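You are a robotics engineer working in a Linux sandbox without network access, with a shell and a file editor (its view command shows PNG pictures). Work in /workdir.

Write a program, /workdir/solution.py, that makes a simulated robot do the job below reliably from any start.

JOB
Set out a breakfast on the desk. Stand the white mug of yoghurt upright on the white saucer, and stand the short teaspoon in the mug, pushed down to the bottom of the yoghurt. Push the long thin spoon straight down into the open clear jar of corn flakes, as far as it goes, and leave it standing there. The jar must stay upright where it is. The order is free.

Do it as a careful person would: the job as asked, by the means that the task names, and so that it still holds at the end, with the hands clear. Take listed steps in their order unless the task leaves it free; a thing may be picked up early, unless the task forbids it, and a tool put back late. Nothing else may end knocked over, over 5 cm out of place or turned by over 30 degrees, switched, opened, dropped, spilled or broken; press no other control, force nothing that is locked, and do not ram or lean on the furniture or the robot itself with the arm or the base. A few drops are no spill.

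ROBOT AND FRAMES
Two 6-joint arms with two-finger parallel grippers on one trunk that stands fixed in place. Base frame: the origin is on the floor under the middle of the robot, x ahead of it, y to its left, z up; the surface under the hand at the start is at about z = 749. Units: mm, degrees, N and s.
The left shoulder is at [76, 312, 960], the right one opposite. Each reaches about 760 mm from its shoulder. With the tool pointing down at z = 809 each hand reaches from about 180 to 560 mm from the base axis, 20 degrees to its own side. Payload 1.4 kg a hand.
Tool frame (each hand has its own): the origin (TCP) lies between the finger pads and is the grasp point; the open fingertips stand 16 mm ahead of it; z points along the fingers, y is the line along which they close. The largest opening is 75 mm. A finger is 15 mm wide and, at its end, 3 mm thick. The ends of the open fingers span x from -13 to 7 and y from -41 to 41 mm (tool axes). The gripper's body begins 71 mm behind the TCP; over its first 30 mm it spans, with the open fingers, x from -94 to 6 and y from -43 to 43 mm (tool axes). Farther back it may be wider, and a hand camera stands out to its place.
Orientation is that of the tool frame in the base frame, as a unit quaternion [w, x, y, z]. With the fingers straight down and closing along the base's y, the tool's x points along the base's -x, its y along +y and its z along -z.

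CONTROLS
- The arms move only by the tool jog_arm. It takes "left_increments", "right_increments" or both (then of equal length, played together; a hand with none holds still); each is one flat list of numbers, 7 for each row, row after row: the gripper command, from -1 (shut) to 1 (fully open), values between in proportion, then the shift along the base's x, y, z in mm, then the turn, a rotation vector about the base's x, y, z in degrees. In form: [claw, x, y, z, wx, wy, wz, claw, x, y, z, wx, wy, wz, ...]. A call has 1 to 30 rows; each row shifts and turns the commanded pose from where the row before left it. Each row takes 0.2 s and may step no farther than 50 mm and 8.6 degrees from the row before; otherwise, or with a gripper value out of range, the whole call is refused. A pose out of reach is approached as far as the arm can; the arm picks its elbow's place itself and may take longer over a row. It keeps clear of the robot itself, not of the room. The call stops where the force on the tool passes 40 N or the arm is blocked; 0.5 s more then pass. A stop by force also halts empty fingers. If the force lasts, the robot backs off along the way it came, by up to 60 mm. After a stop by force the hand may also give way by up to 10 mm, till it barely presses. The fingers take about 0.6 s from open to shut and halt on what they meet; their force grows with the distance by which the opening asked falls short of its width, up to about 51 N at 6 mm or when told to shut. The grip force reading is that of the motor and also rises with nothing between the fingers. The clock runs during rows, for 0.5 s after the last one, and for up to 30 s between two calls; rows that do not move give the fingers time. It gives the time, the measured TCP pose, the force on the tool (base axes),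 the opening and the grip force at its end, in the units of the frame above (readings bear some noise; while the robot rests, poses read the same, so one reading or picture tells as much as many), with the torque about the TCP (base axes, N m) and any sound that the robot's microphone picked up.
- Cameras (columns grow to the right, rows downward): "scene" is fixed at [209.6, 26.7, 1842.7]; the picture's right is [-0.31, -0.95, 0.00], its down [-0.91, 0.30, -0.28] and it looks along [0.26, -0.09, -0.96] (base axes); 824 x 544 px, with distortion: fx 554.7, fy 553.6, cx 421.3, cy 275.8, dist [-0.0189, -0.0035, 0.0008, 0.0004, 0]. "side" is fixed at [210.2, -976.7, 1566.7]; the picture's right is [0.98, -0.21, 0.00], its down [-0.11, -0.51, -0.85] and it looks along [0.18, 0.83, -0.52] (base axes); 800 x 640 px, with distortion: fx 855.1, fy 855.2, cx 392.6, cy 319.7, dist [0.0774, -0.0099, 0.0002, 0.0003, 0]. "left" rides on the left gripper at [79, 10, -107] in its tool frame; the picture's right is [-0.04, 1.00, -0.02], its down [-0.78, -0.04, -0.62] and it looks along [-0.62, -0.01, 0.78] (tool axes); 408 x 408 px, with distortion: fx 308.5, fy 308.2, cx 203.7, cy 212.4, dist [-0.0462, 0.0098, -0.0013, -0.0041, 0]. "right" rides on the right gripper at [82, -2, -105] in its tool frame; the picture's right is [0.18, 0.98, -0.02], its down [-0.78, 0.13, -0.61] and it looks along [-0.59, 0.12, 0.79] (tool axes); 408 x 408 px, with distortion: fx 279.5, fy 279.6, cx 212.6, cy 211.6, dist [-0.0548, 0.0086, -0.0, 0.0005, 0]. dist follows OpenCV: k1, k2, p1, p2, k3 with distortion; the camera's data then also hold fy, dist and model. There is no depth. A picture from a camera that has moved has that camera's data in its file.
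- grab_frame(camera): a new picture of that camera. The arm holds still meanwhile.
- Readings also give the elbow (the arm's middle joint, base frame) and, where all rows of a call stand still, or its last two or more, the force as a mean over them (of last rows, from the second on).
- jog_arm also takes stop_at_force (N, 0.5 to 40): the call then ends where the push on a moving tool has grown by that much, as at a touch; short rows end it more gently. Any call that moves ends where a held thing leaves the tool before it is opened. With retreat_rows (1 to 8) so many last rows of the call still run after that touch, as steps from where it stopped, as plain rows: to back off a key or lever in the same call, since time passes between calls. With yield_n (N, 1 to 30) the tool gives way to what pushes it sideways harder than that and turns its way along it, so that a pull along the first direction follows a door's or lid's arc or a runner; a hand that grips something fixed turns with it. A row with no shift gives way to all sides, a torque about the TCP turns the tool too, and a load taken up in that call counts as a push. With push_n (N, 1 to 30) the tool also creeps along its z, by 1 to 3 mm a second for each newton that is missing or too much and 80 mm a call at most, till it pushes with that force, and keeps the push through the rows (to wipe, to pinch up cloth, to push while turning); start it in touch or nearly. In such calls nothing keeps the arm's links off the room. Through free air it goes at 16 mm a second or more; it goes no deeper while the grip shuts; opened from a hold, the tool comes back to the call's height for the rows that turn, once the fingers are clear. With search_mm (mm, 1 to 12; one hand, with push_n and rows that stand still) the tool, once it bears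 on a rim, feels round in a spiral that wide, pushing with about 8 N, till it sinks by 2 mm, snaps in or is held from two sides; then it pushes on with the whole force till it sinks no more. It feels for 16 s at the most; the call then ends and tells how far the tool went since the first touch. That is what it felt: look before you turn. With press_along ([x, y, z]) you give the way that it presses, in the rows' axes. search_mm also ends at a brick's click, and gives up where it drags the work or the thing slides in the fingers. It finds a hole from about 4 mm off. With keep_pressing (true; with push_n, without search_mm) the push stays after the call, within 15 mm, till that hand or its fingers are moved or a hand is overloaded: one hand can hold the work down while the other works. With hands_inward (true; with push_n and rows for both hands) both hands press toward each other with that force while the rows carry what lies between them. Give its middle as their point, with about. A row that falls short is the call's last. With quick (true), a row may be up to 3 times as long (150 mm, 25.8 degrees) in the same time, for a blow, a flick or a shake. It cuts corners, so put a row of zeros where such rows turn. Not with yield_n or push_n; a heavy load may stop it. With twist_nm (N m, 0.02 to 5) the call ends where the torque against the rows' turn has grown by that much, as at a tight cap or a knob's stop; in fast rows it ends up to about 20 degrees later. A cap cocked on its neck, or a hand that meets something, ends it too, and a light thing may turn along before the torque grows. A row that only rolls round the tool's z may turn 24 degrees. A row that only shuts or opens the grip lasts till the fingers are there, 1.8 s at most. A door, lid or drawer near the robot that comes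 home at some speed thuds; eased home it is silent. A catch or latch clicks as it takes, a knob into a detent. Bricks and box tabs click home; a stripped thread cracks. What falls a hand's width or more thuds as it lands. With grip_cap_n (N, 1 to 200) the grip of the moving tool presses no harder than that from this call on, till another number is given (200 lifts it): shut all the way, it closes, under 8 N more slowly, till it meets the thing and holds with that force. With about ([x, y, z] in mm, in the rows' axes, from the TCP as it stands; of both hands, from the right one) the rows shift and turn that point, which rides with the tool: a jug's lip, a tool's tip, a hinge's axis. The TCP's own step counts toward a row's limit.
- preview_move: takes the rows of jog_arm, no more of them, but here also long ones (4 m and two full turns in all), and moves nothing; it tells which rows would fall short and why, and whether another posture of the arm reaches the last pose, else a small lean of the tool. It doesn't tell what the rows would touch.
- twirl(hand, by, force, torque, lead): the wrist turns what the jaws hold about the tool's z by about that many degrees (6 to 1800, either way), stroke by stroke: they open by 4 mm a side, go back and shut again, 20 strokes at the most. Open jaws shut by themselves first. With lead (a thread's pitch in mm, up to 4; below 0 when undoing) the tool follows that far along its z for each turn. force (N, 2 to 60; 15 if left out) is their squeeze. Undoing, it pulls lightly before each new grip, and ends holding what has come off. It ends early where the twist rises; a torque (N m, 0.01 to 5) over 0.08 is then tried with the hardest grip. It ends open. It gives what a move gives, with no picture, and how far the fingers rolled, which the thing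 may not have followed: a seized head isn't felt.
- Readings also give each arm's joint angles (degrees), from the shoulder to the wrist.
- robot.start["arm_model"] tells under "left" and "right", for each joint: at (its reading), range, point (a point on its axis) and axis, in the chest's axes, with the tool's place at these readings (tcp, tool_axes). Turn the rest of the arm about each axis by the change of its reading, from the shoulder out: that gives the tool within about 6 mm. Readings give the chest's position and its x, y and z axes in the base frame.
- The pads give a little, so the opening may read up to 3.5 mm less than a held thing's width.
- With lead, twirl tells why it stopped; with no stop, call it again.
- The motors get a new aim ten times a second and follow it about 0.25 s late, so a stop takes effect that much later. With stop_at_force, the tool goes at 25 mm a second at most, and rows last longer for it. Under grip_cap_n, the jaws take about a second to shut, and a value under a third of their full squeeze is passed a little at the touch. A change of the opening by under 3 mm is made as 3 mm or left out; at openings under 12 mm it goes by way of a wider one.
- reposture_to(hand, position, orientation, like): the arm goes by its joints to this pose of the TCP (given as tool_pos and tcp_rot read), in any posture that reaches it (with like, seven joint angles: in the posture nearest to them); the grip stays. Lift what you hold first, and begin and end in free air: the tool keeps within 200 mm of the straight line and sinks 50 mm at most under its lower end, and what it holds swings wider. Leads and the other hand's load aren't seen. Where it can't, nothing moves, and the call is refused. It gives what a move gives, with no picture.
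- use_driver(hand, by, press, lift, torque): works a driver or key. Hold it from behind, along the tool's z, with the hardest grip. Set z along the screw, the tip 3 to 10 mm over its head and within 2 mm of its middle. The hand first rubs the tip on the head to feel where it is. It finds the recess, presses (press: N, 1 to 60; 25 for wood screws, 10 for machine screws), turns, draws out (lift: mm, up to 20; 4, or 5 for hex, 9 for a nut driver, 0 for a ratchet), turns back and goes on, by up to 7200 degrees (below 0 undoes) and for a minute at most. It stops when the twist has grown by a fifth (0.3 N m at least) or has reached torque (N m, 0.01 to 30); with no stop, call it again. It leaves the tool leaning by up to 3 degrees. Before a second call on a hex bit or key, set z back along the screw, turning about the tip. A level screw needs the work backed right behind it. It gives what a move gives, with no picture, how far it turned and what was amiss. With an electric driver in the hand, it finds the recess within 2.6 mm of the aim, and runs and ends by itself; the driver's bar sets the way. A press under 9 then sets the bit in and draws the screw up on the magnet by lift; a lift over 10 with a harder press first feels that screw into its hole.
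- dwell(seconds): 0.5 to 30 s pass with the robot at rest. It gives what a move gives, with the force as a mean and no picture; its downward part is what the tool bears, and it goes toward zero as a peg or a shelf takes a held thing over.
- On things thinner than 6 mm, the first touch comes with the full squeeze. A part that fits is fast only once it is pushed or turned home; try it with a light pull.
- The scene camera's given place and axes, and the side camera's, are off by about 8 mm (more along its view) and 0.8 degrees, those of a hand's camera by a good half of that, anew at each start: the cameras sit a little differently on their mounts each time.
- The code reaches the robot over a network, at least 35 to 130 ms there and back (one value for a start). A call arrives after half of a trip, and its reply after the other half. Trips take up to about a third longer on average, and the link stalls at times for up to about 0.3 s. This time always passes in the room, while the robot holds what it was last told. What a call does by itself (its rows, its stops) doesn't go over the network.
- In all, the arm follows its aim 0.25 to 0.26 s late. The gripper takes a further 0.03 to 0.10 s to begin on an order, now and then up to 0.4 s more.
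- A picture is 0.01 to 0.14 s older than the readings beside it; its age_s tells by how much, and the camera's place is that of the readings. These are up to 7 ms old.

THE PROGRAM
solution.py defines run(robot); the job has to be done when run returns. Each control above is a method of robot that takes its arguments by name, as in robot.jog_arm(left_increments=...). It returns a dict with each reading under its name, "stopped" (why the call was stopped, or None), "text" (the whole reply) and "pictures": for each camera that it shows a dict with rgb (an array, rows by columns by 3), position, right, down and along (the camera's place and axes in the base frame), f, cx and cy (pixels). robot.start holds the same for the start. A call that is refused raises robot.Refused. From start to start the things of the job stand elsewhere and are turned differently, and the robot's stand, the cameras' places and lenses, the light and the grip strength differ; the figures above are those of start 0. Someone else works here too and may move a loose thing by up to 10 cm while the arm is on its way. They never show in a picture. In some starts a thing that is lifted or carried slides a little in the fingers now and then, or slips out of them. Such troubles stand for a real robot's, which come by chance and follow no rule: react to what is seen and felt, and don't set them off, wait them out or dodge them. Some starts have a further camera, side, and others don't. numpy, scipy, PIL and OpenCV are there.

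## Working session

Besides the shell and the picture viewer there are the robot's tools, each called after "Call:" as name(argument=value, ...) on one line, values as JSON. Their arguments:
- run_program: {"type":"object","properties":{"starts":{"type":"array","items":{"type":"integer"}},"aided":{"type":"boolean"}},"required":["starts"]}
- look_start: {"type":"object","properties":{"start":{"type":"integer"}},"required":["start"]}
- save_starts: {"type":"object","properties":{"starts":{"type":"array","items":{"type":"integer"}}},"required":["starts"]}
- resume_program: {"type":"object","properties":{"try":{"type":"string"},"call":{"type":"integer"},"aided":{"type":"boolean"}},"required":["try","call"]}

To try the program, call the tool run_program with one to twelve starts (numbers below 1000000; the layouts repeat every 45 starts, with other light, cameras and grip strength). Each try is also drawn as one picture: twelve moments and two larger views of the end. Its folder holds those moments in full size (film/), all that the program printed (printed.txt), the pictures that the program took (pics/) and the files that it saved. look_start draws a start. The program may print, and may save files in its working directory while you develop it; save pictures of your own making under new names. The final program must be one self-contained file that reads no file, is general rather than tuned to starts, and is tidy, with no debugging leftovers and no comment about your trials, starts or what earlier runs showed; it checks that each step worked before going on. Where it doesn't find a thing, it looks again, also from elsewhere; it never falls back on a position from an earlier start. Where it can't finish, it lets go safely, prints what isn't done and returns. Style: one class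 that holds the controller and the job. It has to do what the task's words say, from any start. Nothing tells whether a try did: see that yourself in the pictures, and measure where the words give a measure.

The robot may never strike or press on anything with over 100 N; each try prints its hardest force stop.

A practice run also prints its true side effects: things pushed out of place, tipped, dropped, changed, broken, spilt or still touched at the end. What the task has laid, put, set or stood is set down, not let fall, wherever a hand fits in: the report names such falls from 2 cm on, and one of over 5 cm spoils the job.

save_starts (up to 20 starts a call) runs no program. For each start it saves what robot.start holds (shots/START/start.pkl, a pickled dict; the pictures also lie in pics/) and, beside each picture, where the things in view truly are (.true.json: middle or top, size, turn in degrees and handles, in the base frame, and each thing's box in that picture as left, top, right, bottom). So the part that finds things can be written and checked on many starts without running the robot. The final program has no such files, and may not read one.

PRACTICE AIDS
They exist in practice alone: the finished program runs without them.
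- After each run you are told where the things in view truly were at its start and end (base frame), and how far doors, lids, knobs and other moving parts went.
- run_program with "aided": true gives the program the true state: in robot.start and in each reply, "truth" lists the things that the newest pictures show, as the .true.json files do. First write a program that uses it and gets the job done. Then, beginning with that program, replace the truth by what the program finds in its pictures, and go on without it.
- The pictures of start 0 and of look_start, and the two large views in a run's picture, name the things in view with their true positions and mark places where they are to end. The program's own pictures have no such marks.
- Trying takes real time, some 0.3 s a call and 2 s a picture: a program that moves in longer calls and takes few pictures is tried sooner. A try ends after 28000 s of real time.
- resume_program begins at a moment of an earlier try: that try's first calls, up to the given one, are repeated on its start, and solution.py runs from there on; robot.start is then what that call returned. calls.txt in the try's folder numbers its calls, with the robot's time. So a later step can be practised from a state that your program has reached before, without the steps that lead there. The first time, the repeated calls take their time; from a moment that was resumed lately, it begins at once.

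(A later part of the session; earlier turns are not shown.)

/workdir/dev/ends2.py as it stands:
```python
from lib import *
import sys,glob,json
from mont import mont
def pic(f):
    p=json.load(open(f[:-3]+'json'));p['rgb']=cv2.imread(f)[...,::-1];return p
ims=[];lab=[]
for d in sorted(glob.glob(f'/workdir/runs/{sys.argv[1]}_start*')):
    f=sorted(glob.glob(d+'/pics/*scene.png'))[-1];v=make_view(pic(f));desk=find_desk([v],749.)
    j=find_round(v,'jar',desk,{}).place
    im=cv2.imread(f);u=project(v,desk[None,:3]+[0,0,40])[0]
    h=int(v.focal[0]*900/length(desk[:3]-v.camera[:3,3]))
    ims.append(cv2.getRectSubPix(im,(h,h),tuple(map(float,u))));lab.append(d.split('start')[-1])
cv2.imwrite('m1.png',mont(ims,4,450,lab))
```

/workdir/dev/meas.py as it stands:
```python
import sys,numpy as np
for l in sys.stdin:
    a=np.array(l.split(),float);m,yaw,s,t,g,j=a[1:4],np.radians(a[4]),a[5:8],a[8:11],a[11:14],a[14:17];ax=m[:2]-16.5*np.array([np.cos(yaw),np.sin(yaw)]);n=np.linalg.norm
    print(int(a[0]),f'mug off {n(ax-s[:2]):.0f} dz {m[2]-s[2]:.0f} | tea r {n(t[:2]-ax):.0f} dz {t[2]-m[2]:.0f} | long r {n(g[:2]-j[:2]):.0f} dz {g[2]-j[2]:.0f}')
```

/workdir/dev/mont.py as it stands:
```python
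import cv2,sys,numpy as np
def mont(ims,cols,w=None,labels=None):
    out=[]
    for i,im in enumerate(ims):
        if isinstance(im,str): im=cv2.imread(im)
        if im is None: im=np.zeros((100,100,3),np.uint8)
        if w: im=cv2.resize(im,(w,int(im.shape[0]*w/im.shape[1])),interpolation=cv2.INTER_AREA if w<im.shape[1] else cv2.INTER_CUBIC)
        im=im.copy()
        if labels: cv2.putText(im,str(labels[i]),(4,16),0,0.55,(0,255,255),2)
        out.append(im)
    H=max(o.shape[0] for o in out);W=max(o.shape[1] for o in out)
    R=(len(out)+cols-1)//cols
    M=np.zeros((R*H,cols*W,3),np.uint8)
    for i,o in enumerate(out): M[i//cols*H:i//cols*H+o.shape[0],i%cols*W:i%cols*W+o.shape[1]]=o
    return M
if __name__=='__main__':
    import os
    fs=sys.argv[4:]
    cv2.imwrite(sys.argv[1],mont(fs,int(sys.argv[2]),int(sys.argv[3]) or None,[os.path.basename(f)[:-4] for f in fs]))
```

Call:
run_program(starts=[843067,299144,601429,306242,295019,697977,137775,993108,929898,633904])

```text
start 843067: the program ran to its end; ended at 461 s after 234 calls; force stops 0; side effects: none; picture: runs/057_start843067/film.png
truly, at the start (base frame, mm): diner mug middle [715.0, -285.0, 796.0], turned 12.0 degrees; saucer middle [553.0, -200.0, 760.0], turned -167.0 degrees; teaspoon middle [375.0, -216.0, 751.0], turned 113.0 degrees; soda spoon middle [453.0, 17.0, 751.0], turned -95.0 degrees; corn flakes jar middle [544.0, -41.0, 824.0], turned 10.0 degrees; dial middle [447.0, -374.0, 797.0], turned to 0.0 degrees (shut 0.0, open 355.0); kitchen timer middle [447.0, -374.0, 766.0], turned -73.0 degrees; desk fan speed dial middle [517.0, 204.0, 796.0], turned to 0.0 degrees (shut 0.0, open 120.0); desk fan vanes middle [545.0, 210.0, 1014.0], turned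 to 0.0 degrees (shut 0.0, open 180.0); desk fan middle [585.0, 220.0, 948.0], turned -76.0 degrees; permit file drawer middle [452.0, -673.0, 790.0], slid to 0.0 (shut 0.0, open 360.0); desk drawer middle [441.0, 27.0, 641.0], slid to 0.0 (shut 0.0, open 300.0); sales ledger middle [602.0, -671.0, 1001.0], turned -170.0 degrees
truly, at the end (base frame, mm): diner mug middle [565.0, -186.0, 805.0], turned 46.0 degrees; saucer middle [553.0, -200.0, 760.0], turned -167.0 degrees; teaspoon middle [528.0, -207.0, 839.0], turned 24.0 degrees; soda spoon middle [519.0, -54.0, 861.0], turned 31.0 degrees; corn flakes jar middle [544.0, -41.0, 824.0], turned 10.0 degrees; desk fan vanes middle [545.0, 210.0, 1014.0], turned to 0.0 degrees (shut 0.0, open 180.0); dial middle [447.0, -374.0, 797.0], turned to 0.0 degrees (shut 0.0, open 355.0); kitchen timer middle [447.0, -374.0, 766.0], turned -73.0 degrees; desk fan speed dial middle [517.0, 204.0, 796.0], turned to 0.0 degrees (shut 0.0, open 120.0); desk fan middle [585.0, 220.0, 948.0], turned -76.0 degrees; permit file drawer middle [452.0, -673.0, 790.0], slid to 0.0 (shut 0.0, open 360.0)
truly, parts that move: dial turns from 0 (shut) to 355 (open) degrees: 0 at the start, 0 to 0 on the way, 0 at the end; desk fan speed dial turns from 0 (shut) to 120 (open) degrees: 0 at the start, 0 to 0 on the way, 0 at the end; desk fan vanes turns from 0 (shut) to 180 (open) degrees: 0 at the start, 0 to 0 on the way, 0 at the end; permit file drawer slides from 0 (shut) to 360 (open) mm: 0 at the start, 0 to 0 on the way, 0 at the end; desk drawer slides from 0 (shut) to 300 (open) mm: 0 at the start, 0 to 0 on the way, 0 at the end; first aid cabinet door turns from 0 (shut) to 105 (open) degrees: 0 at the start, 0 to 0 on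 the way, 0 at the end
Taking a new look: the long spoon is no longer where it was

start 299144: the program ran to its end; ended at 509 s after 259 calls; force stops 0; side effects: none; picture: runs/057_start299144/film.png
truly, at the start (base frame, mm): diner mug middle [704.0, -72.0, 806.0], turned -99.0 degrees; saucer middle [533.0, -101.0, 770.0], turned -178.0 degrees; teaspoon middle [369.0, -51.0, 762.0], turned -93.0 degrees; soda spoon middle [357.0, 166.0, 762.0], turned -64.0 degrees; corn flakes jar middle [510.0, 63.0, 834.0], turned -89.0 degrees; dial middle [382.0, -248.0, 807.0], turned to 0.0 degrees (shut 0.0, open 355.0); kitchen timer middle [382.0, -248.0, 776.0], turned -96.0 degrees; desk fan speed dial middle [505.0, 375.0, 806.0], turned to 0.0 degrees (shut 0.0, open 120.0); desk fan middle [570.0, 348.0, 959.0], turned -113.0 degrees; desk fan vanes middle [531.0, 364.0, 1024.0], turned to 0.0 degrees (shut 0.0, open 180.0); desk drawer middle [434.0, -5.0, 651.0], slid to 0.0 (shut 0.0, open 300.0); permit file drawer middle [448.0, -705.0, 801.0], slid to 0.0 (shut 0.0, open 360.0)
truly, at the end (base frame, mm): diner mug middle [519.0, -102.0, 815.0], turned -169.0 degrees; saucer middle [533.0, -101.0, 770.0], turned -178.0 degrees; teaspoon middle [508.0, -108.0, 850.0], turned 22.0 degrees; soda spoon middle [486.0, 74.0, 871.0], turned -29.0 degrees; corn flakes jar middle [510.0, 63.0, 834.0], turned -89.0 degrees; desk fan vanes middle [531.0, 364.0, 1024.0], turned to 0.0 degrees (shut 0.0, open 180.0); dial middle [382.0, -248.0, 807.0], turned to 0.0 degrees (shut 0.0, open 355.0); kitchen timer middle [382.0, -248.0, 776.0], turned -96.0 degrees; desk fan speed dial middle [505.0, 375.0, 806.0], turned to 0.0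 degrees (shut 0.0, open 120.0); desk fan middle [570.0, 348.0, 959.0], turned -113.0 degrees; sales ledger middle [556.0, -700.0, 1012.0], turned 163.0 degrees
truly, parts that move: dial turns from 0 (shut) to 355 (open) degrees: 0 at the start, 0 to 0 on the way, 0 at the end; desk fan speed dial turns from 0 (shut) to 120 (open) degrees: 0 at the start, 0 to 0 on the way, 0 at the end; desk fan vanes turns from 0 (shut) to 180 (open) degrees: 0 at the start, 0 to 0 on the way, 0 at the end; desk drawer slides from 0 (shut) to 300 (open) mm: 0 at the start, 0 to 0 on the way, 0 at the end; permit file drawer slides from 0 (shut) to 360 (open) mm: 0 at the start, 0 to 0 on the way, 0 at the end; first aid cabinet door turns from 0 (shut) to 105 (open) degrees: 0 at the start, 0 to 0 on the way, 0 at the end

start 601429: the program ran to its end; ended at 481 s after 233 calls; force stops 0; side effects: none; picture: runs/057_start601429/film.png
truly, at the start (base frame, mm): diner mug middle [704.0, -132.0, 790.0], turned -37.0 degrees; saucer middle [541.0, -86.0, 754.0], turned 169.0 degrees; teaspoon middle [366.0, -86.0, 746.0], turned -147.0 degrees; soda spoon middle [339.0, 140.0, 746.0], turned -91.0 degrees; corn flakes jar middle [566.0, 80.0, 818.0], turned 2.0 degrees; dial middle [481.0, -302.0, 791.0], turned to 0.0 degrees (shut 0.0, open 355.0); kitchen timer middle [481.0, -302.0, 761.0], turned -86.0 degrees; desk fan speed dial middle [545.0, 316.0, 791.0], turned to 0.0 degrees (shut 0.0, open 120.0); desk fan vanes middle [573.0, 313.0, 1008.0], turned to 0.0 degrees (shut 0.0, open 180.0); desk fan middle [615.0, 308.0, 943.0], turned -97.0 degrees; desk drawer middle [445.0, -3.0, 635.0], slid to 0.0 (shut 0.0, open 300.0); permit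 file drawer middle [476.0, -703.0, 785.0], slid to 0.0 (shut 0.0, open 360.0)
truly, at the end (base frame, mm): diner mug middle [551.0, -103.0, 799.0], turned -69.0 degrees; saucer middle [541.0, -86.0, 754.0], turned 169.0 degrees; teaspoon middle [520.0, -78.0, 834.0], turned -28.0 degrees; soda spoon middle [539.0, 86.0, 855.0], turned -10.0 degrees; corn flakes jar middle [566.0, 80.0, 818.0], turned 2.0 degrees; desk fan vanes middle [573.0, 313.0, 1008.0], turned to 0.0 degrees (shut 0.0, open 180.0); dial middle [481.0, -302.0, 791.0], turned to 0.0 degrees (shut 0.0, open 355.0); kitchen timer middle [481.0, -302.0, 761.0], turned -86.0 degrees; desk fan speed dial middle [545.0, 316.0, 791.0], turned to 0.0 degrees (shut 0.0, open 120.0); desk fan middle [615.0, 308.0, 943.0], turned -97.0 degrees
truly, parts that move: dial turns from 0 (shut) to 355 (open) degrees: 0 at the start, 0 to 0 on the way, 0 at the end; desk fan speed dial turns from 0 (shut) to 120 (open) degrees: 0 at the start, 0 to 0 on the way, 0 at the end; desk fan vanes turns from 0 (shut) to 180 (open) degrees: 0 at the start, 0 to 0 on the way, 0 at the end; desk drawer slides from 0 (shut) to 300 (open) mm: 0 at the start, 0 to 0 on the way, 0 at the end; permit file drawer slides from 0 (shut) to 360 (open) mm: 0 at the start, 0 to 0 on the way, 0 at the end; first aid cabinet door turns from 0 (shut) to 105 (open) degrees: 0 at the start, 0 to 0 on the way, 0 at the end
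Taking a new look: the long spoon is no longer where it was

start 306242: the program ran to its end; ended at 539 s after 264 calls; force stops 0; side effects: none; picture: runs/057_start306242/film.png
truly, at the start (base frame, mm): diner mug middle [672.0, -232.0, 794.0], turned -103.0 degrees; saucer middle [470.0, -230.0, 757.0], turned 128.0 degrees; teaspoon middle [342.0, -121.0, 749.0], turned -112.0 degrees; soda spoon middle [384.0, 17.0, 749.0], turned 9.0 degrees; corn flakes jar middle [576.0, -26.0, 822.0], turned 123.0 degrees; dial middle [420.0, -388.0, 794.0], turned to 0.0 degrees (shut 0.0, open 355.0); kitchen timer middle [420.0, -388.0, 764.0], turned -139.0 degrees; desk fan speed dial middle [546.0, 268.0, 794.0], turned to 0.0 degrees (shut 0.0, open 120.0); desk fan vanes middle [567.0, 249.0, 1012.0], turned to 0.0 degrees (shut 0.0, open 180.0); desk fan middle [598.0, 221.0, 946.0], turned -132.0 degrees; desk drawer middle [437.0, -51.0, 639.0], slid to 0.0 (shut 0.0, open 300.0); corn flakes jar cap middle [718.0, -40.0, 755.0], turned 154.0 degrees
truly, at the end (base frame, mm): diner mug middle [480.0, -245.0, 803.0], turned -58.0 degrees; saucer middle [470.0, -230.0, 757.0], turned 128.0 degrees; teaspoon middle [449.0, -215.0, 837.0], turned -33.0 degrees; soda spoon middle [555.0, -11.0, 858.0], turned -32.0 degrees; corn flakes jar middle [576.0, -26.0, 822.0], turned 123.0 degrees; dial middle [420.0, -388.0, 794.0], turned to 0.0 degrees (shut 0.0, open 355.0); desk fan vanes middle [567.0, 249.0, 1012.0], turned to 0.0 degrees (shut 0.0, open 180.0); kitchen timer middle [420.0, -388.0, 764.0], turned -139.0 degrees; desk fan speed dial middle [546.0, 268.0, 794.0], turned to 0.0 degrees (shut 0.0, open 120.0);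 desk fan middle [598.0, 221.0, 946.0], turned -132.0 degrees; sales ledger middle [495.0, -768.0, 999.0], turned 171.0 degrees; permit file drawer middle [369.0, -748.0, 788.0], slid to 0.0 (shut 0.0, open 360.0)
truly, parts that move: dial turns from 0 (shut) to 355 (open) degrees: 0 at the start, 0 to 0 on the way, 0 at the end; desk fan speed dial turns from 0 (shut) to 120 (open) degrees: 0 at the start, 0 to 0 on the way, 0 at the end; desk fan vanes turns from 0 (shut) to 180 (open) degrees: 0 at the start, 0 to 0 on the way, 0 at the end; desk drawer slides from 0 (shut) to 300 (open) mm: 0 at the start, 0 to 0 on the way, 0 at the end; first aid cabinet door turns from 0 (shut) to 105 (open) degrees: 0 at the start, 0 to 0 on the way, 0 at the end; permit file drawer slides from 0 (shut) to 360 (open) mm: 0 at the start, 0 to 0 on the way, 0 at the end
Taking a new look: the long spoon is no longer where it was
Taking a new look: stopped in row 5 (left hand): the held thing left the tool; the commanded pose is now the measured one

start 295019: the program ran to its end; ended at 600 s after 283 calls; force stops 0; side effects: none; picture: runs/057_start295019/film.png
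truly, at the start (base frame, mm): diner mug middle [661.0, -294.0, 798.0], turned -121.0 degrees; saucer middle [482.0, -161.0, 761.0], turned -175.0 degrees; teaspoon middle [344.0, -149.0, 753.0], turned 80.0 degrees; soda spoon middle [445.0, 63.0, 753.0], turned -77.0 degrees; corn flakes jar middle [547.0, 16.0, 826.0], turned 79.0 degrees; dial middle [362.0, -351.0, 798.0], turned to 0.0 degrees (shut 0.0, open 355.0); kitchen timer middle [362.0, -351.0, 768.0], turned -107.0 degrees; desk fan speed dial middle [552.0, 293.0, 798.0], turned to 0.0 degrees (shut 0.0, open 120.0); desk fan vanes middle [577.0, 280.0, 1016.0], turned to 0.0 degrees (shut 0.0, open 180.0); desk fan middle [614.0, 260.0, 950.0], turned -118.0 degrees; permit file drawer middle [393.0, -667.0, 792.0], slid to 0.0 (shut 0.0, open 360.0); desk drawer middle [413.0, 33.0, 643.0], slid to 0.0 (shut 0.0, open 300.0); sales ledger middle [519.0, -654.0, 1003.0], turned 178.0 degrees; permit 2026 folder middle [448.0, -652.0, 704.0], turned -97.0 degrees; corn flakes jar cap middle [669.0, 4.0, 759.0], turned -162.0 degrees
truly, at the end (base frame, mm): diner mug middle [485.0, -177.0, 807.0], turned -85.0 degrees; saucer middle [482.0, -161.0, 761.0], turned -175.0 degrees; teaspoon middle [460.0, -144.0, 841.0], turned -29.0 degrees; soda spoon middle [524.0, 31.0, 862.0], turned -31.0 degrees; corn flakes jar middle [547.0, 16.0, 826.0], turned 79.0 degrees; desk fan vanes middle [577.0, 280.0, 1016.0], turned to 0.0 degrees (shut 0.0, open 180.0); desk fan speed dial middle [552.0, 293.0, 798.0], turned to 0.0 degrees (shut 0.0, open 120.0); dial middle [362.0, -351.0, 798.0], turned to 0.0 degrees (shut 0.0, open 355.0); desk fan middle [614.0, 260.0, 950.0], turned -118.0 degrees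; kitchen timer middle [362.0, -351.0, 768.0], turned -107.0 degrees
truly, parts that move: dial turns from 0 (shut) to 355 (open) degrees: 0 at the start, 0 to 0 on the way, 0 at the end; desk fan speed dial turns from 0 (shut) to 120 (open) degrees: 0 at the start, 0 to 0 on the way, 0 at the end; desk fan vanes turns from 0 (shut) to 180 (open) degrees: 0 at the start, 0 to 0 on the way, 0 at the end; permit file drawer slides from 0 (shut) to 360 (open) mm: 0 at the start, 0 to 0 on the way, 0 at the end; desk drawer slides from 0 (shut) to 300 (open) mm: 0 at the start, 0 to 0 on the way, 0 at the end; first aid cabinet door turns from 0 (shut) to 105 (open) degrees: 0 at the start, 0 to 0 on the way, 0 at the end
Taking a new look: stopped in row 11 (left hand): the held thing left the tool; the commanded pose is now the measured one
Taking a new look: the long spoon is no longer where it was
Taking a new look: stopped in row 3 (left hand): the held thing left the tool; the commanded pose is now the measured one

start 697977: the program ran to its end; ended at 581 s after 285 calls; force stops 0; side effects: none; picture: runs/057_start697977/film.png
truly, at the start (base frame, mm): diner mug middle [725.0, -184.0, 801.0], turned 123.0 degrees; saucer middle [561.0, -234.0, 765.0], turned -8.0 degrees; teaspoon middle [360.0, -188.0, 756.0], turned -67.0 degrees; soda spoon middle [431.0, 106.0, 756.0], turned -59.0 degrees; corn flakes jar middle [600.0, -31.0, 829.0], turned 35.0 degrees; dial middle [464.0, -430.0, 802.0], turned to 0.0 degrees (shut 0.0, open 355.0); kitchen timer middle [464.0, -430.0, 771.0], turned -69.0 degrees; desk fan speed dial middle [655.0, 180.0, 801.0], turned to 0.0 degrees (shut 0.0, open 120.0); desk fan middle [698.0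, 236.0, 953.0], turned -37.0 degrees; desk fan vanes middle [673.0, 202.0, 1019.0], turned to 0.0 degrees (shut 0.0, open 180.0); desk drawer middle [494.0, -46.0, 646.0], slid to 0.0 (shut 0.0, open 300.0)
truly, at the end (base frame, mm): diner mug middle [568.0, -219.0, 810.0], turned 86.0 degrees; saucer middle [563.0, -232.0, 765.0], turned -10.0 degrees; teaspoon middle [539.0, -239.0, 844.0], turned 16.0 degrees; soda spoon middle [579.0, -13.0, 865.0], turned -40.0 degrees; corn flakes jar middle [600.0, -31.0, 829.0], turned 35.0 degrees; dial middle [464.0, -430.0, 802.0], turned to 0.0 degrees (shut 0.0, open 355.0); kitchen timer middle [464.0, -430.0, 771.0], turned -69.0 degrees; desk fan vanes middle [673.0, 202.0, 1019.0], turned to 0.0 degrees (shut 0.0, open 180.0)
truly, parts that move: dial turns from 0 (shut) to 355 (open) degrees: 0 at the start, 0 to 0 on the way, 0 at the end; desk fan speed dial turns from 0 (shut) to 120 (open) degrees: 0 at the start, 0 to 0 on the way, 0 at the end; desk fan vanes turns from 0 (shut) to 180 (open) degrees: 0 at the start, 0 to 0 on the way, 0 at the end; desk drawer slides from 0 (shut) to 300 (open) mm: 0 at the start, 0 to 0 on the way, 0 at the end; first aid cabinet door turns from 0 (shut) to 105 (open) degrees: 0 at the start, 0 to 0 on the way, 0 at the end; permit file drawer slides from 0 (shut) to 360 (open) mm: 0 at the start, 0 to 0 on the way, 0 at the end
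Taking a new look: the mug is no longer where it was

start 137775: the program ran to its end; ended at 433 s after 201 calls; force stops 0; side effects: none; picture: runs/057_start137775/film.png
truly, at the start (base frame, mm): diner mug middle [687.0, -158.0, 788.0], turned 3.0 degrees; saucer middle [465.0, -226.0, 751.0], turned 53.0 degrees; teaspoon middle [325.0, -96.0, 743.0], turned 92.0 degrees; soda spoon middle [400.0, 49.0, 743.0], turned 75.0 degrees; corn flakes jar middle [556.0, -1.0, 816.0], turned -104.0 degrees; dial middle [395.0, -352.0, 788.0], turned to 0.0 degrees (shut 0.0, open 355.0); kitchen timer middle [395.0, -352.0, 758.0], turned -144.0 degrees; desk fan speed dial middle [506.0, 230.0, 788.0], turned to 0.0 degrees (shut 0.0, open 120.0); desk fan vanes middle [531.0, 242.0, 1006.0], turned to 0.0 degrees (shut 0.0, open 180.0); desk fan middle [569.0, 261.0, 940.0], turned -64.0 degrees; desk drawer middle [421.0, -7.0, 633.0], slid to 0.0 (shut 0.0, open 300.0); permit file drawer middle [420.0, -707.0, 782.0], slid to 0.0 (shut 0.0, open 360.0); corn flakes jar cap middle [689.0, -9.0, 749.0], turned 148.0 degrees; sales ledger middle [511.0, -712.0, 993.0], turned 174.0 degrees
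truly, at the end (base frame, mm): diner mug middle [481.0, -217.0, 797.0], turned 32.0 degrees; saucer middle [465.0, -226.0, 751.0], turned 53.0 degrees; teaspoon middle [445.0, -209.0, 831.0], turned -35.0 degrees; soda spoon middle [533.0, 12.0, 852.0], turned -27.0 degrees; corn flakes jar middle [556.0, -1.0, 816.0], turned -104.0 degrees; desk fan vanes middle [531.0, 242.0, 1006.0], turned to 0.0 degrees (shut 0.0, open 180.0); dial middle [395.0, -352.0, 788.0], turned to 0.0 degrees (shut 0.0, open 355.0); kitchen timer middle [395.0, -352.0, 758.0], turned -144.0 degrees; desk fan middle [569.0, 261.0, 940.0], turned -64.0 degrees; desk fan speed dial middle [506.0, 230.0, 788.0], turned to 0.0 degrees (shut 0.0, open 120.0); sales ledger middle [511.0, -712.0, 993.0], turned 174.0 degrees
truly, parts that move: dial turns from 0 (shut) to 355 (open) degrees: 0 at the start, 0 to 0 on the way, 0 at the end; desk fan speed dial turns from 0 (shut) to 120 (open) degrees: 0 at the start, 0 to 0 on the way, 0 at the end; desk fan vanes turns from 0 (shut) to 180 (open) degrees: 0 at the start, 0 to 0 on the way, 0 at the end; desk drawer slides from 0 (shut) to 300 (open) mm: 0 at the start, 0 to 0 on the way, 0 at the end; permit file drawer slides from 0 (shut) to 360 (open) mm: 0 at the start, 0 to 0 on the way, 0 at the end; first aid cabinet door turns from 0 (shut) to 105 (open) degrees: 0 at the start, 0 to 0 on the way, 0 at the end

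start 993108: the program ran to its end; ended at 859 s after 468 calls; force stops 0; side effects: none; picture: runs/057_start993108/film.png
truly, at the start (base frame, mm): diner mug middle [733.0, -125.0, 789.0], turned -93.0 degrees; saucer middle [610.0, -123.0, 753.0], turned -63.0 degrees; teaspoon middle [398.0, -69.0, 744.0], turned -122.0 degrees; soda spoon middle [474.0, 162.0, 744.0], turned -94.0 degrees; corn flakes jar middle [580.0, 88.0, 817.0], turned 93.0 degrees; dial middle [497.0, -248.0, 790.0], turned to 0.0 degrees (shut 0.0, open 355.0); kitchen timer middle [497.0, -248.0, 759.0], turned -28.0 degrees; desk fan speed dial middle [582.0, 266.0, 789.0], turned to 0.0 degrees (shut 0.0, open 120.0); desk fan vanes middle [601.0, 288.0, 1007.0], turned to 0.0 degrees (shut 0.0, open 180.0); desk fan middle [628.0, 319.0, 941.0], turned -41.0 degrees; desk drawer middle [491.0, -22.0, 634.0], slid to 0.0 (shut 0.0, open 300.0); permit file drawer middle [497.0, -723.0, 784.0], slid to -0.0 (shut 0.0, open 360.0)
truly, at the end (base frame, mm): diner mug middle [601.0, -132.0, 798.0], turned -146.0 degrees; saucer middle [610.0, -123.0, 753.0], turned -63.0 degrees; teaspoon middle [587.0, -121.0, 832.0], turned -8.0 degrees; soda spoon middle [558.0, 100.0, 853.0], turned -37.0 degrees; corn flakes jar middle [580.0, 88.0, 817.0], turned 93.0 degrees; desk fan vanes middle [601.0, 288.0, 1007.0], turned to 0.0 degrees (shut 0.0, open 180.0); dial middle [497.0, -248.0, 790.0], turned to 0.0 degrees (shut 0.0, open 355.0); kitchen timer middle [497.0, -248.0, 759.0], turned -28.0 degrees; desk fan middle [628.0, 319.0, 941.0], turned -41.0 degrees; desk fan speed dial middle [582.0, 266.0, 789.0], turned to 0.0 degrees (shut 0.0, open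 120.0)
truly, parts that move: dial turns from 0 (shut) to 355 (open) degrees: 0 at the start, 0 to 0 on the way, 0 at the end; desk fan speed dial turns from 0 (shut) to 120 (open) degrees: 0 at the start, 0 to 0 on the way, 0 at the end; desk fan vanes turns from 0 (shut) to 180 (open) degrees: 0 at the start, 0 to 0 on the way, 0 at the end; desk drawer slides from 0 (shut) to 300 (open) mm: 0 at the start, 0 to 0 on the way, 0 at the end; permit file drawer slides from 0 (shut) to 360 (open) mm: -0 at the start, -0 to -0 on the way, -0 at the end; first aid cabinet door turns from 0 (shut) to 105 (open) degrees: 0 at the start, 0 to 0 on the way, 0 at the end
Taking a new look: stopped in row 5 (right hand): the held thing left the tool; the commanded pose is now the measured one

start 929898: the program ran to its end; ended at 461 s after 239 calls; force stops 0; side effects: none; picture: runs/057_start929898/film.png
truly, at the start (base frame, mm): diner mug middle [737.0, -239.0, 791.0], turned -16.0 degrees; saucer middle [514.0, -172.0, 755.0], turned -8.0 degrees; teaspoon middle [394.0, -172.0, 747.0], turned -76.0 degrees; soda spoon middle [354.0, 38.0, 747.0], turned -79.0 degrees; corn flakes jar middle [544.0, -28.0, 819.0], turned -19.0 degrees; dial middle [371.0, -371.0, 792.0], turned to 0.0 degrees (shut 0.0, open 355.0); kitchen timer middle [371.0, -371.0, 761.0], turned -47.0 degrees; desk fan speed dial middle [628.0, 213.0, 791.0], turned to 0.0 degrees (shut 0.0, open 120.0); desk fan middle [665.0, 273.0, 944.0], turned -32.0 degrees; desk fan vanes middle [643.0, 238.0, 1009.0], turned to 0.0 degrees (shut 0.0, open 180.0); desk drawer middle [455.0, 4.0, 636.0], slid to 0.0 (shut 0.0, open 300.0); permit file drawer middle [447.0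, -696.0, 786.0], slid to 0.0 (shut 0.0, open 360.0); sales ledger middle [578.0, -666.0, 997.0], turned -179.0 degrees
truly, at the end (base frame, mm): diner mug middle [530.0, -167.0, 800.0], turned 39.0 degrees; saucer middle [514.0, -172.0, 755.0], turned -8.0 degrees; teaspoon middle [490.0, -187.0, 835.0], turned 17.0 degrees; soda spoon middle [520.0, -43.0, 856.0], turned 29.0 degrees; corn flakes jar middle [544.0, -28.0, 819.0], turned -19.0 degrees; dial middle [371.0, -371.0, 792.0], turned to 0.0 degrees (shut 0.0, open 355.0); kitchen timer middle [371.0, -371.0, 761.0], turned -47.0 degrees; desk fan vanes middle [643.0, 238.0, 1009.0], turned to 0.0 degrees (shut 0.0, open 180.0)
truly, parts that move: dial turns from 0 (shut) to 355 (open) degrees: 0 at the start, 0 to 0 on the way, 0 at the end; desk fan speed dial turns from 0 (shut) to 120 (open) degrees: 0 at the start, 0 to 0 on the way, 0 at the end; desk fan vanes turns from 0 (shut) to 180 (open) degrees: 0 at the start, 0 to 0 on the way, 0 at the end; desk drawer slides from 0 (shut) to 300 (open) mm: 0 at the start, 0 to 0 on the way, 0 at the end; permit file drawer slides from 0 (shut) to 360 (open) mm: 0 at the start, 0 to 0 on the way, 0 at the end

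start 633904: the program ran to its end; ended at 544 s after 262 calls; force stops 0; side effects: none; picture: runs/057_start633904/film.png
truly, at the start (base frame, mm): diner mug middle [730.0, 89.0, 800.0], turned 9.0 degrees; saucer middle [608.0, -89.0, 764.0], turned -75.0 degrees; teaspoon middle [415.0, 133.0, 756.0], turned -131.0 degrees; soda spoon middle [500.0, 175.0, 756.0], turned 91.0 degrees; corn flakes jar middle [619.0, 188.0, 828.0], turned -91.0 degrees; dial middle [517.0, -208.0, 801.0], turned to 0.0 degrees (shut 0.0, open 355.0); kitchen timer middle [517.0, -208.0, 770.0], turned -56.0 degrees; desk fan speed dial middle [548.0, 391.0, 800.0], turned to 0.0 degrees (shut 0.0, open 120.0); desk fan vanes middle [577.0, 394.0, 1018.0], turned to 0.0 degrees (shut 0.0, open 180.0); desk fan middle [618.0, 398.0, 953.0], turned -85.0 degrees; permit file drawer middle [535.0, -625.0, 795.0], slid to 0.0 (shut 0.0, open 360.0); desk drawer middle [478.0, 73.0, 645.0], slid to 0.0 (shut 0.0, open 300.0); corn flakes jar cap middle [732.0, 227.0, 761.0], turned 173.0 degrees
truly, at the end (base frame, mm): diner mug middle [629.0, -93.0, 809.0], turned -18.0 degrees; saucer middle [608.0, -89.0, 764.0], turned -75.0 degrees; teaspoon middle [588.0, -97.0, 843.0], turned 16.0 degrees; soda spoon middle [594.0, 196.0, 865.0], turned -35.0 degrees; corn flakes jar middle [619.0, 188.0, 828.0], turned -91.0 degrees; desk fan vanes middle [577.0, 394.0, 1018.0], turned to 0.0 degrees (shut 0.0, open 180.0); dial middle [517.0, -208.0, 801.0], turned to 0.0 degrees (shut 0.0, open 355.0); desk fan speed dial middle [548.0, 391.0, 800.0], turned to 0.0 degrees (shut 0.0, open 120.0); kitchen timer middle [517.0, -208.0, 770.0], turned -56.0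 degrees; desk fan middle [618.0, 398.0, 953.0], turned -85.0 degrees
truly, parts that move: dial turns from 0 (shut) to 355 (open) degrees: 0 at the start, 0 to 0 on the way, 0 at the end; desk fan speed dial turns from 0 (shut) to 120 (open) degrees: 0 at the start, 0 to 0 on the way, 0 at the end; desk fan vanes turns from 0 (shut) to 180 (open) degrees: 0 at the start, 0 to 0 on the way, 0 at the end; permit file drawer slides from 0 (shut) to 360 (open) mm: 0 at the start, 0 to 0 on the way, 0 at the end; desk drawer slides from 0 (shut) to 300 (open) mm: 0 at the start, 0 to 0 on the way, 0 at the end; first aid cabinet door turns from 0 (shut) to 105 (open) degrees: 0 at the start, 0 to 0 on the way, 0 at the end
Taking a new look: the teaspoon is no longer where it was
```

```bash
cd /workdir/dev; export OMP_NUM_THREADS=1 OPENBLAS_NUM_THREADS=1; python3 meas.py <<'EOF'
843067 565 -186 805 46 553 -200 760 528 -207 839 519 -54 861 544 -41 824
299144 519 -102 815 -169 533 -101 770 508 -108 850 486 74 871 510 63 834
601429 551 -103 799 -69 541 -86 754 520 -78 834 539 86 855 566 80 818
306242 480 -245 803 -58 470 -230 757 449 -215 837 555 -11 858 576 -26 822
295019 485 -177 807 -85 482 -161 761 460 -144 841 524 31 862 547 16 826
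697977 568 -219 810 86 563 -232 765 539 -239 844 579 -13 865 600 -31 829
137775 481 -217 797 32 465 -226 751 445 -209 831 533 12 852 556 -1 816
993108 601 -132 798 -146 610 -123 753 587 -121 832 558 100 853 580 88 817
929898 530 -167 800 39 514 -172 755 490 -187 835 520 -43 856 544 -28 819
633904 629 -93 809 -18 608 -89 764 588 -97 843 594 196 865 619 188 828
EOF
python3 ends2.py 057; for d in ../runs/057*; do cmp -s $d/solution.py ../solution.py || echo "differs: $d"; done; cmp ../solution.py final_d.py && echo "solution.py is the tested build"; grep -c "left the tool" ../runs/057*/printed.txt | grep -v ':0'; grep -l "Not done" ../runs/057*/printed.txt; grep -h "no longer" ../runs/057*/printed.txt | wc -l; grep -n "^class \|^def run" ../solution.py
```

```text
843067 mug off 2 dz 45 | tea r 27 dz 34 | long r 28 dz 37
299144 mug off 3 dz 45 | tea r 29 dz 35 | long r 26 dz 37
601429 mug off 4 dz 45 | tea r 27 dz 35 | long r 28 dz 37
306242 mug off 2 dz 46 | tea r 27 dz 34 | long r 26 dz 36
295019 mug off 2 dz 46 | tea r 29 dz 34 | long r 27 dz 36
697977 mug off 5 dz 45 | tea r 28 dz 34 | long r 28 dz 36
137775 mug off 2 dz 46 | tea r 28 dz 34 | long r 26 dz 36
993108 mug off 5 dz 45 | tea r 28 dz 34 | long r 25 dz 36
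929898 mug off 6 dz 45 | tea r 29 dz 35 | long r 28 dz 37
633904 mug off 5 dz 45 | tea r 27 dz 34 | long r 26 dz 37
solution.py is the tested build
../runs/057_start295019/printed.txt:2
../runs/057_start306242/printed.txt:1
../runs/057_start993108/printed.txt:1
6
937:class Breakfast:
1487:def run(robot):
```

View /workdir/dev/m1.png

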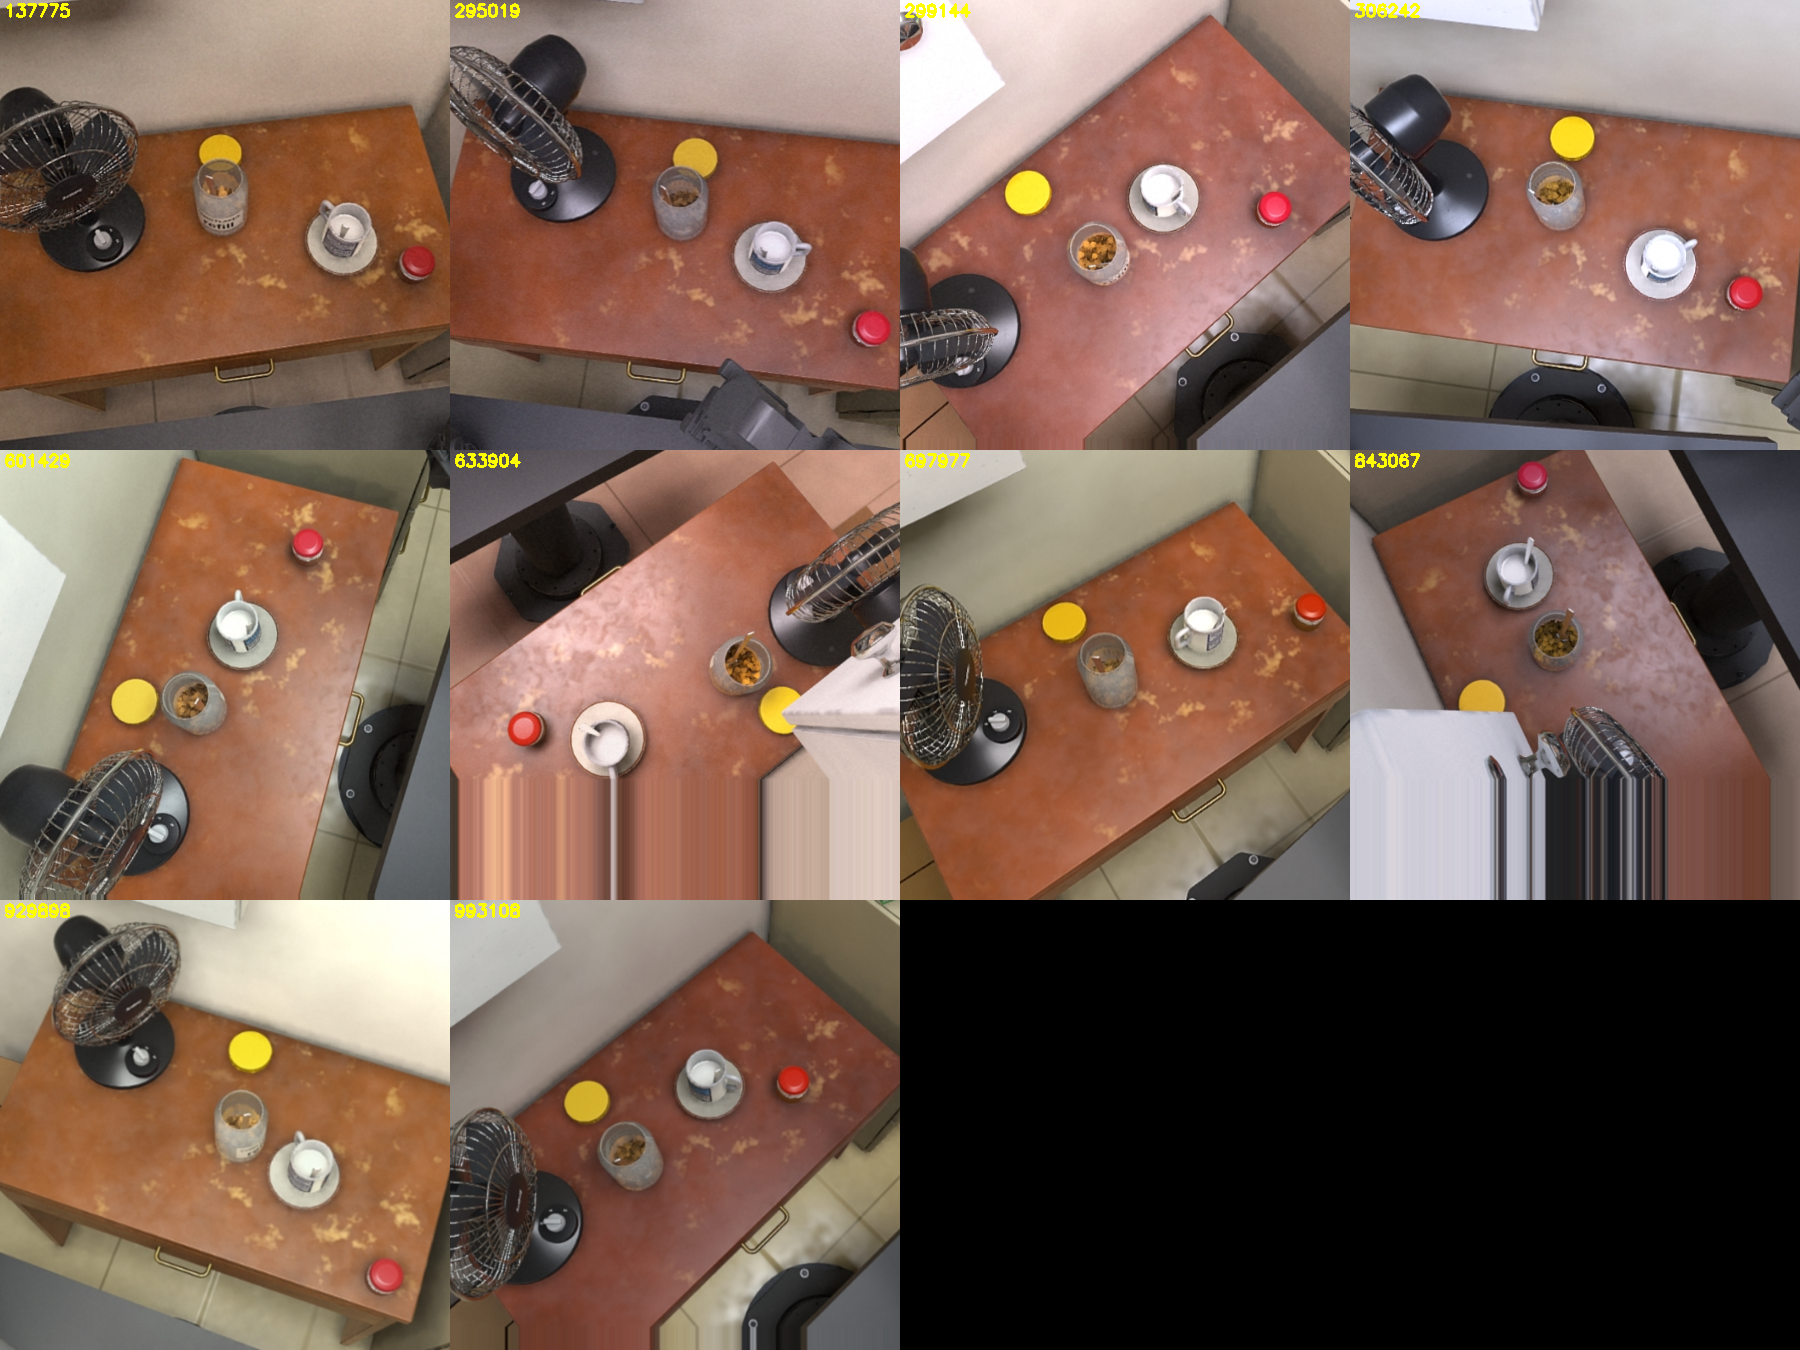

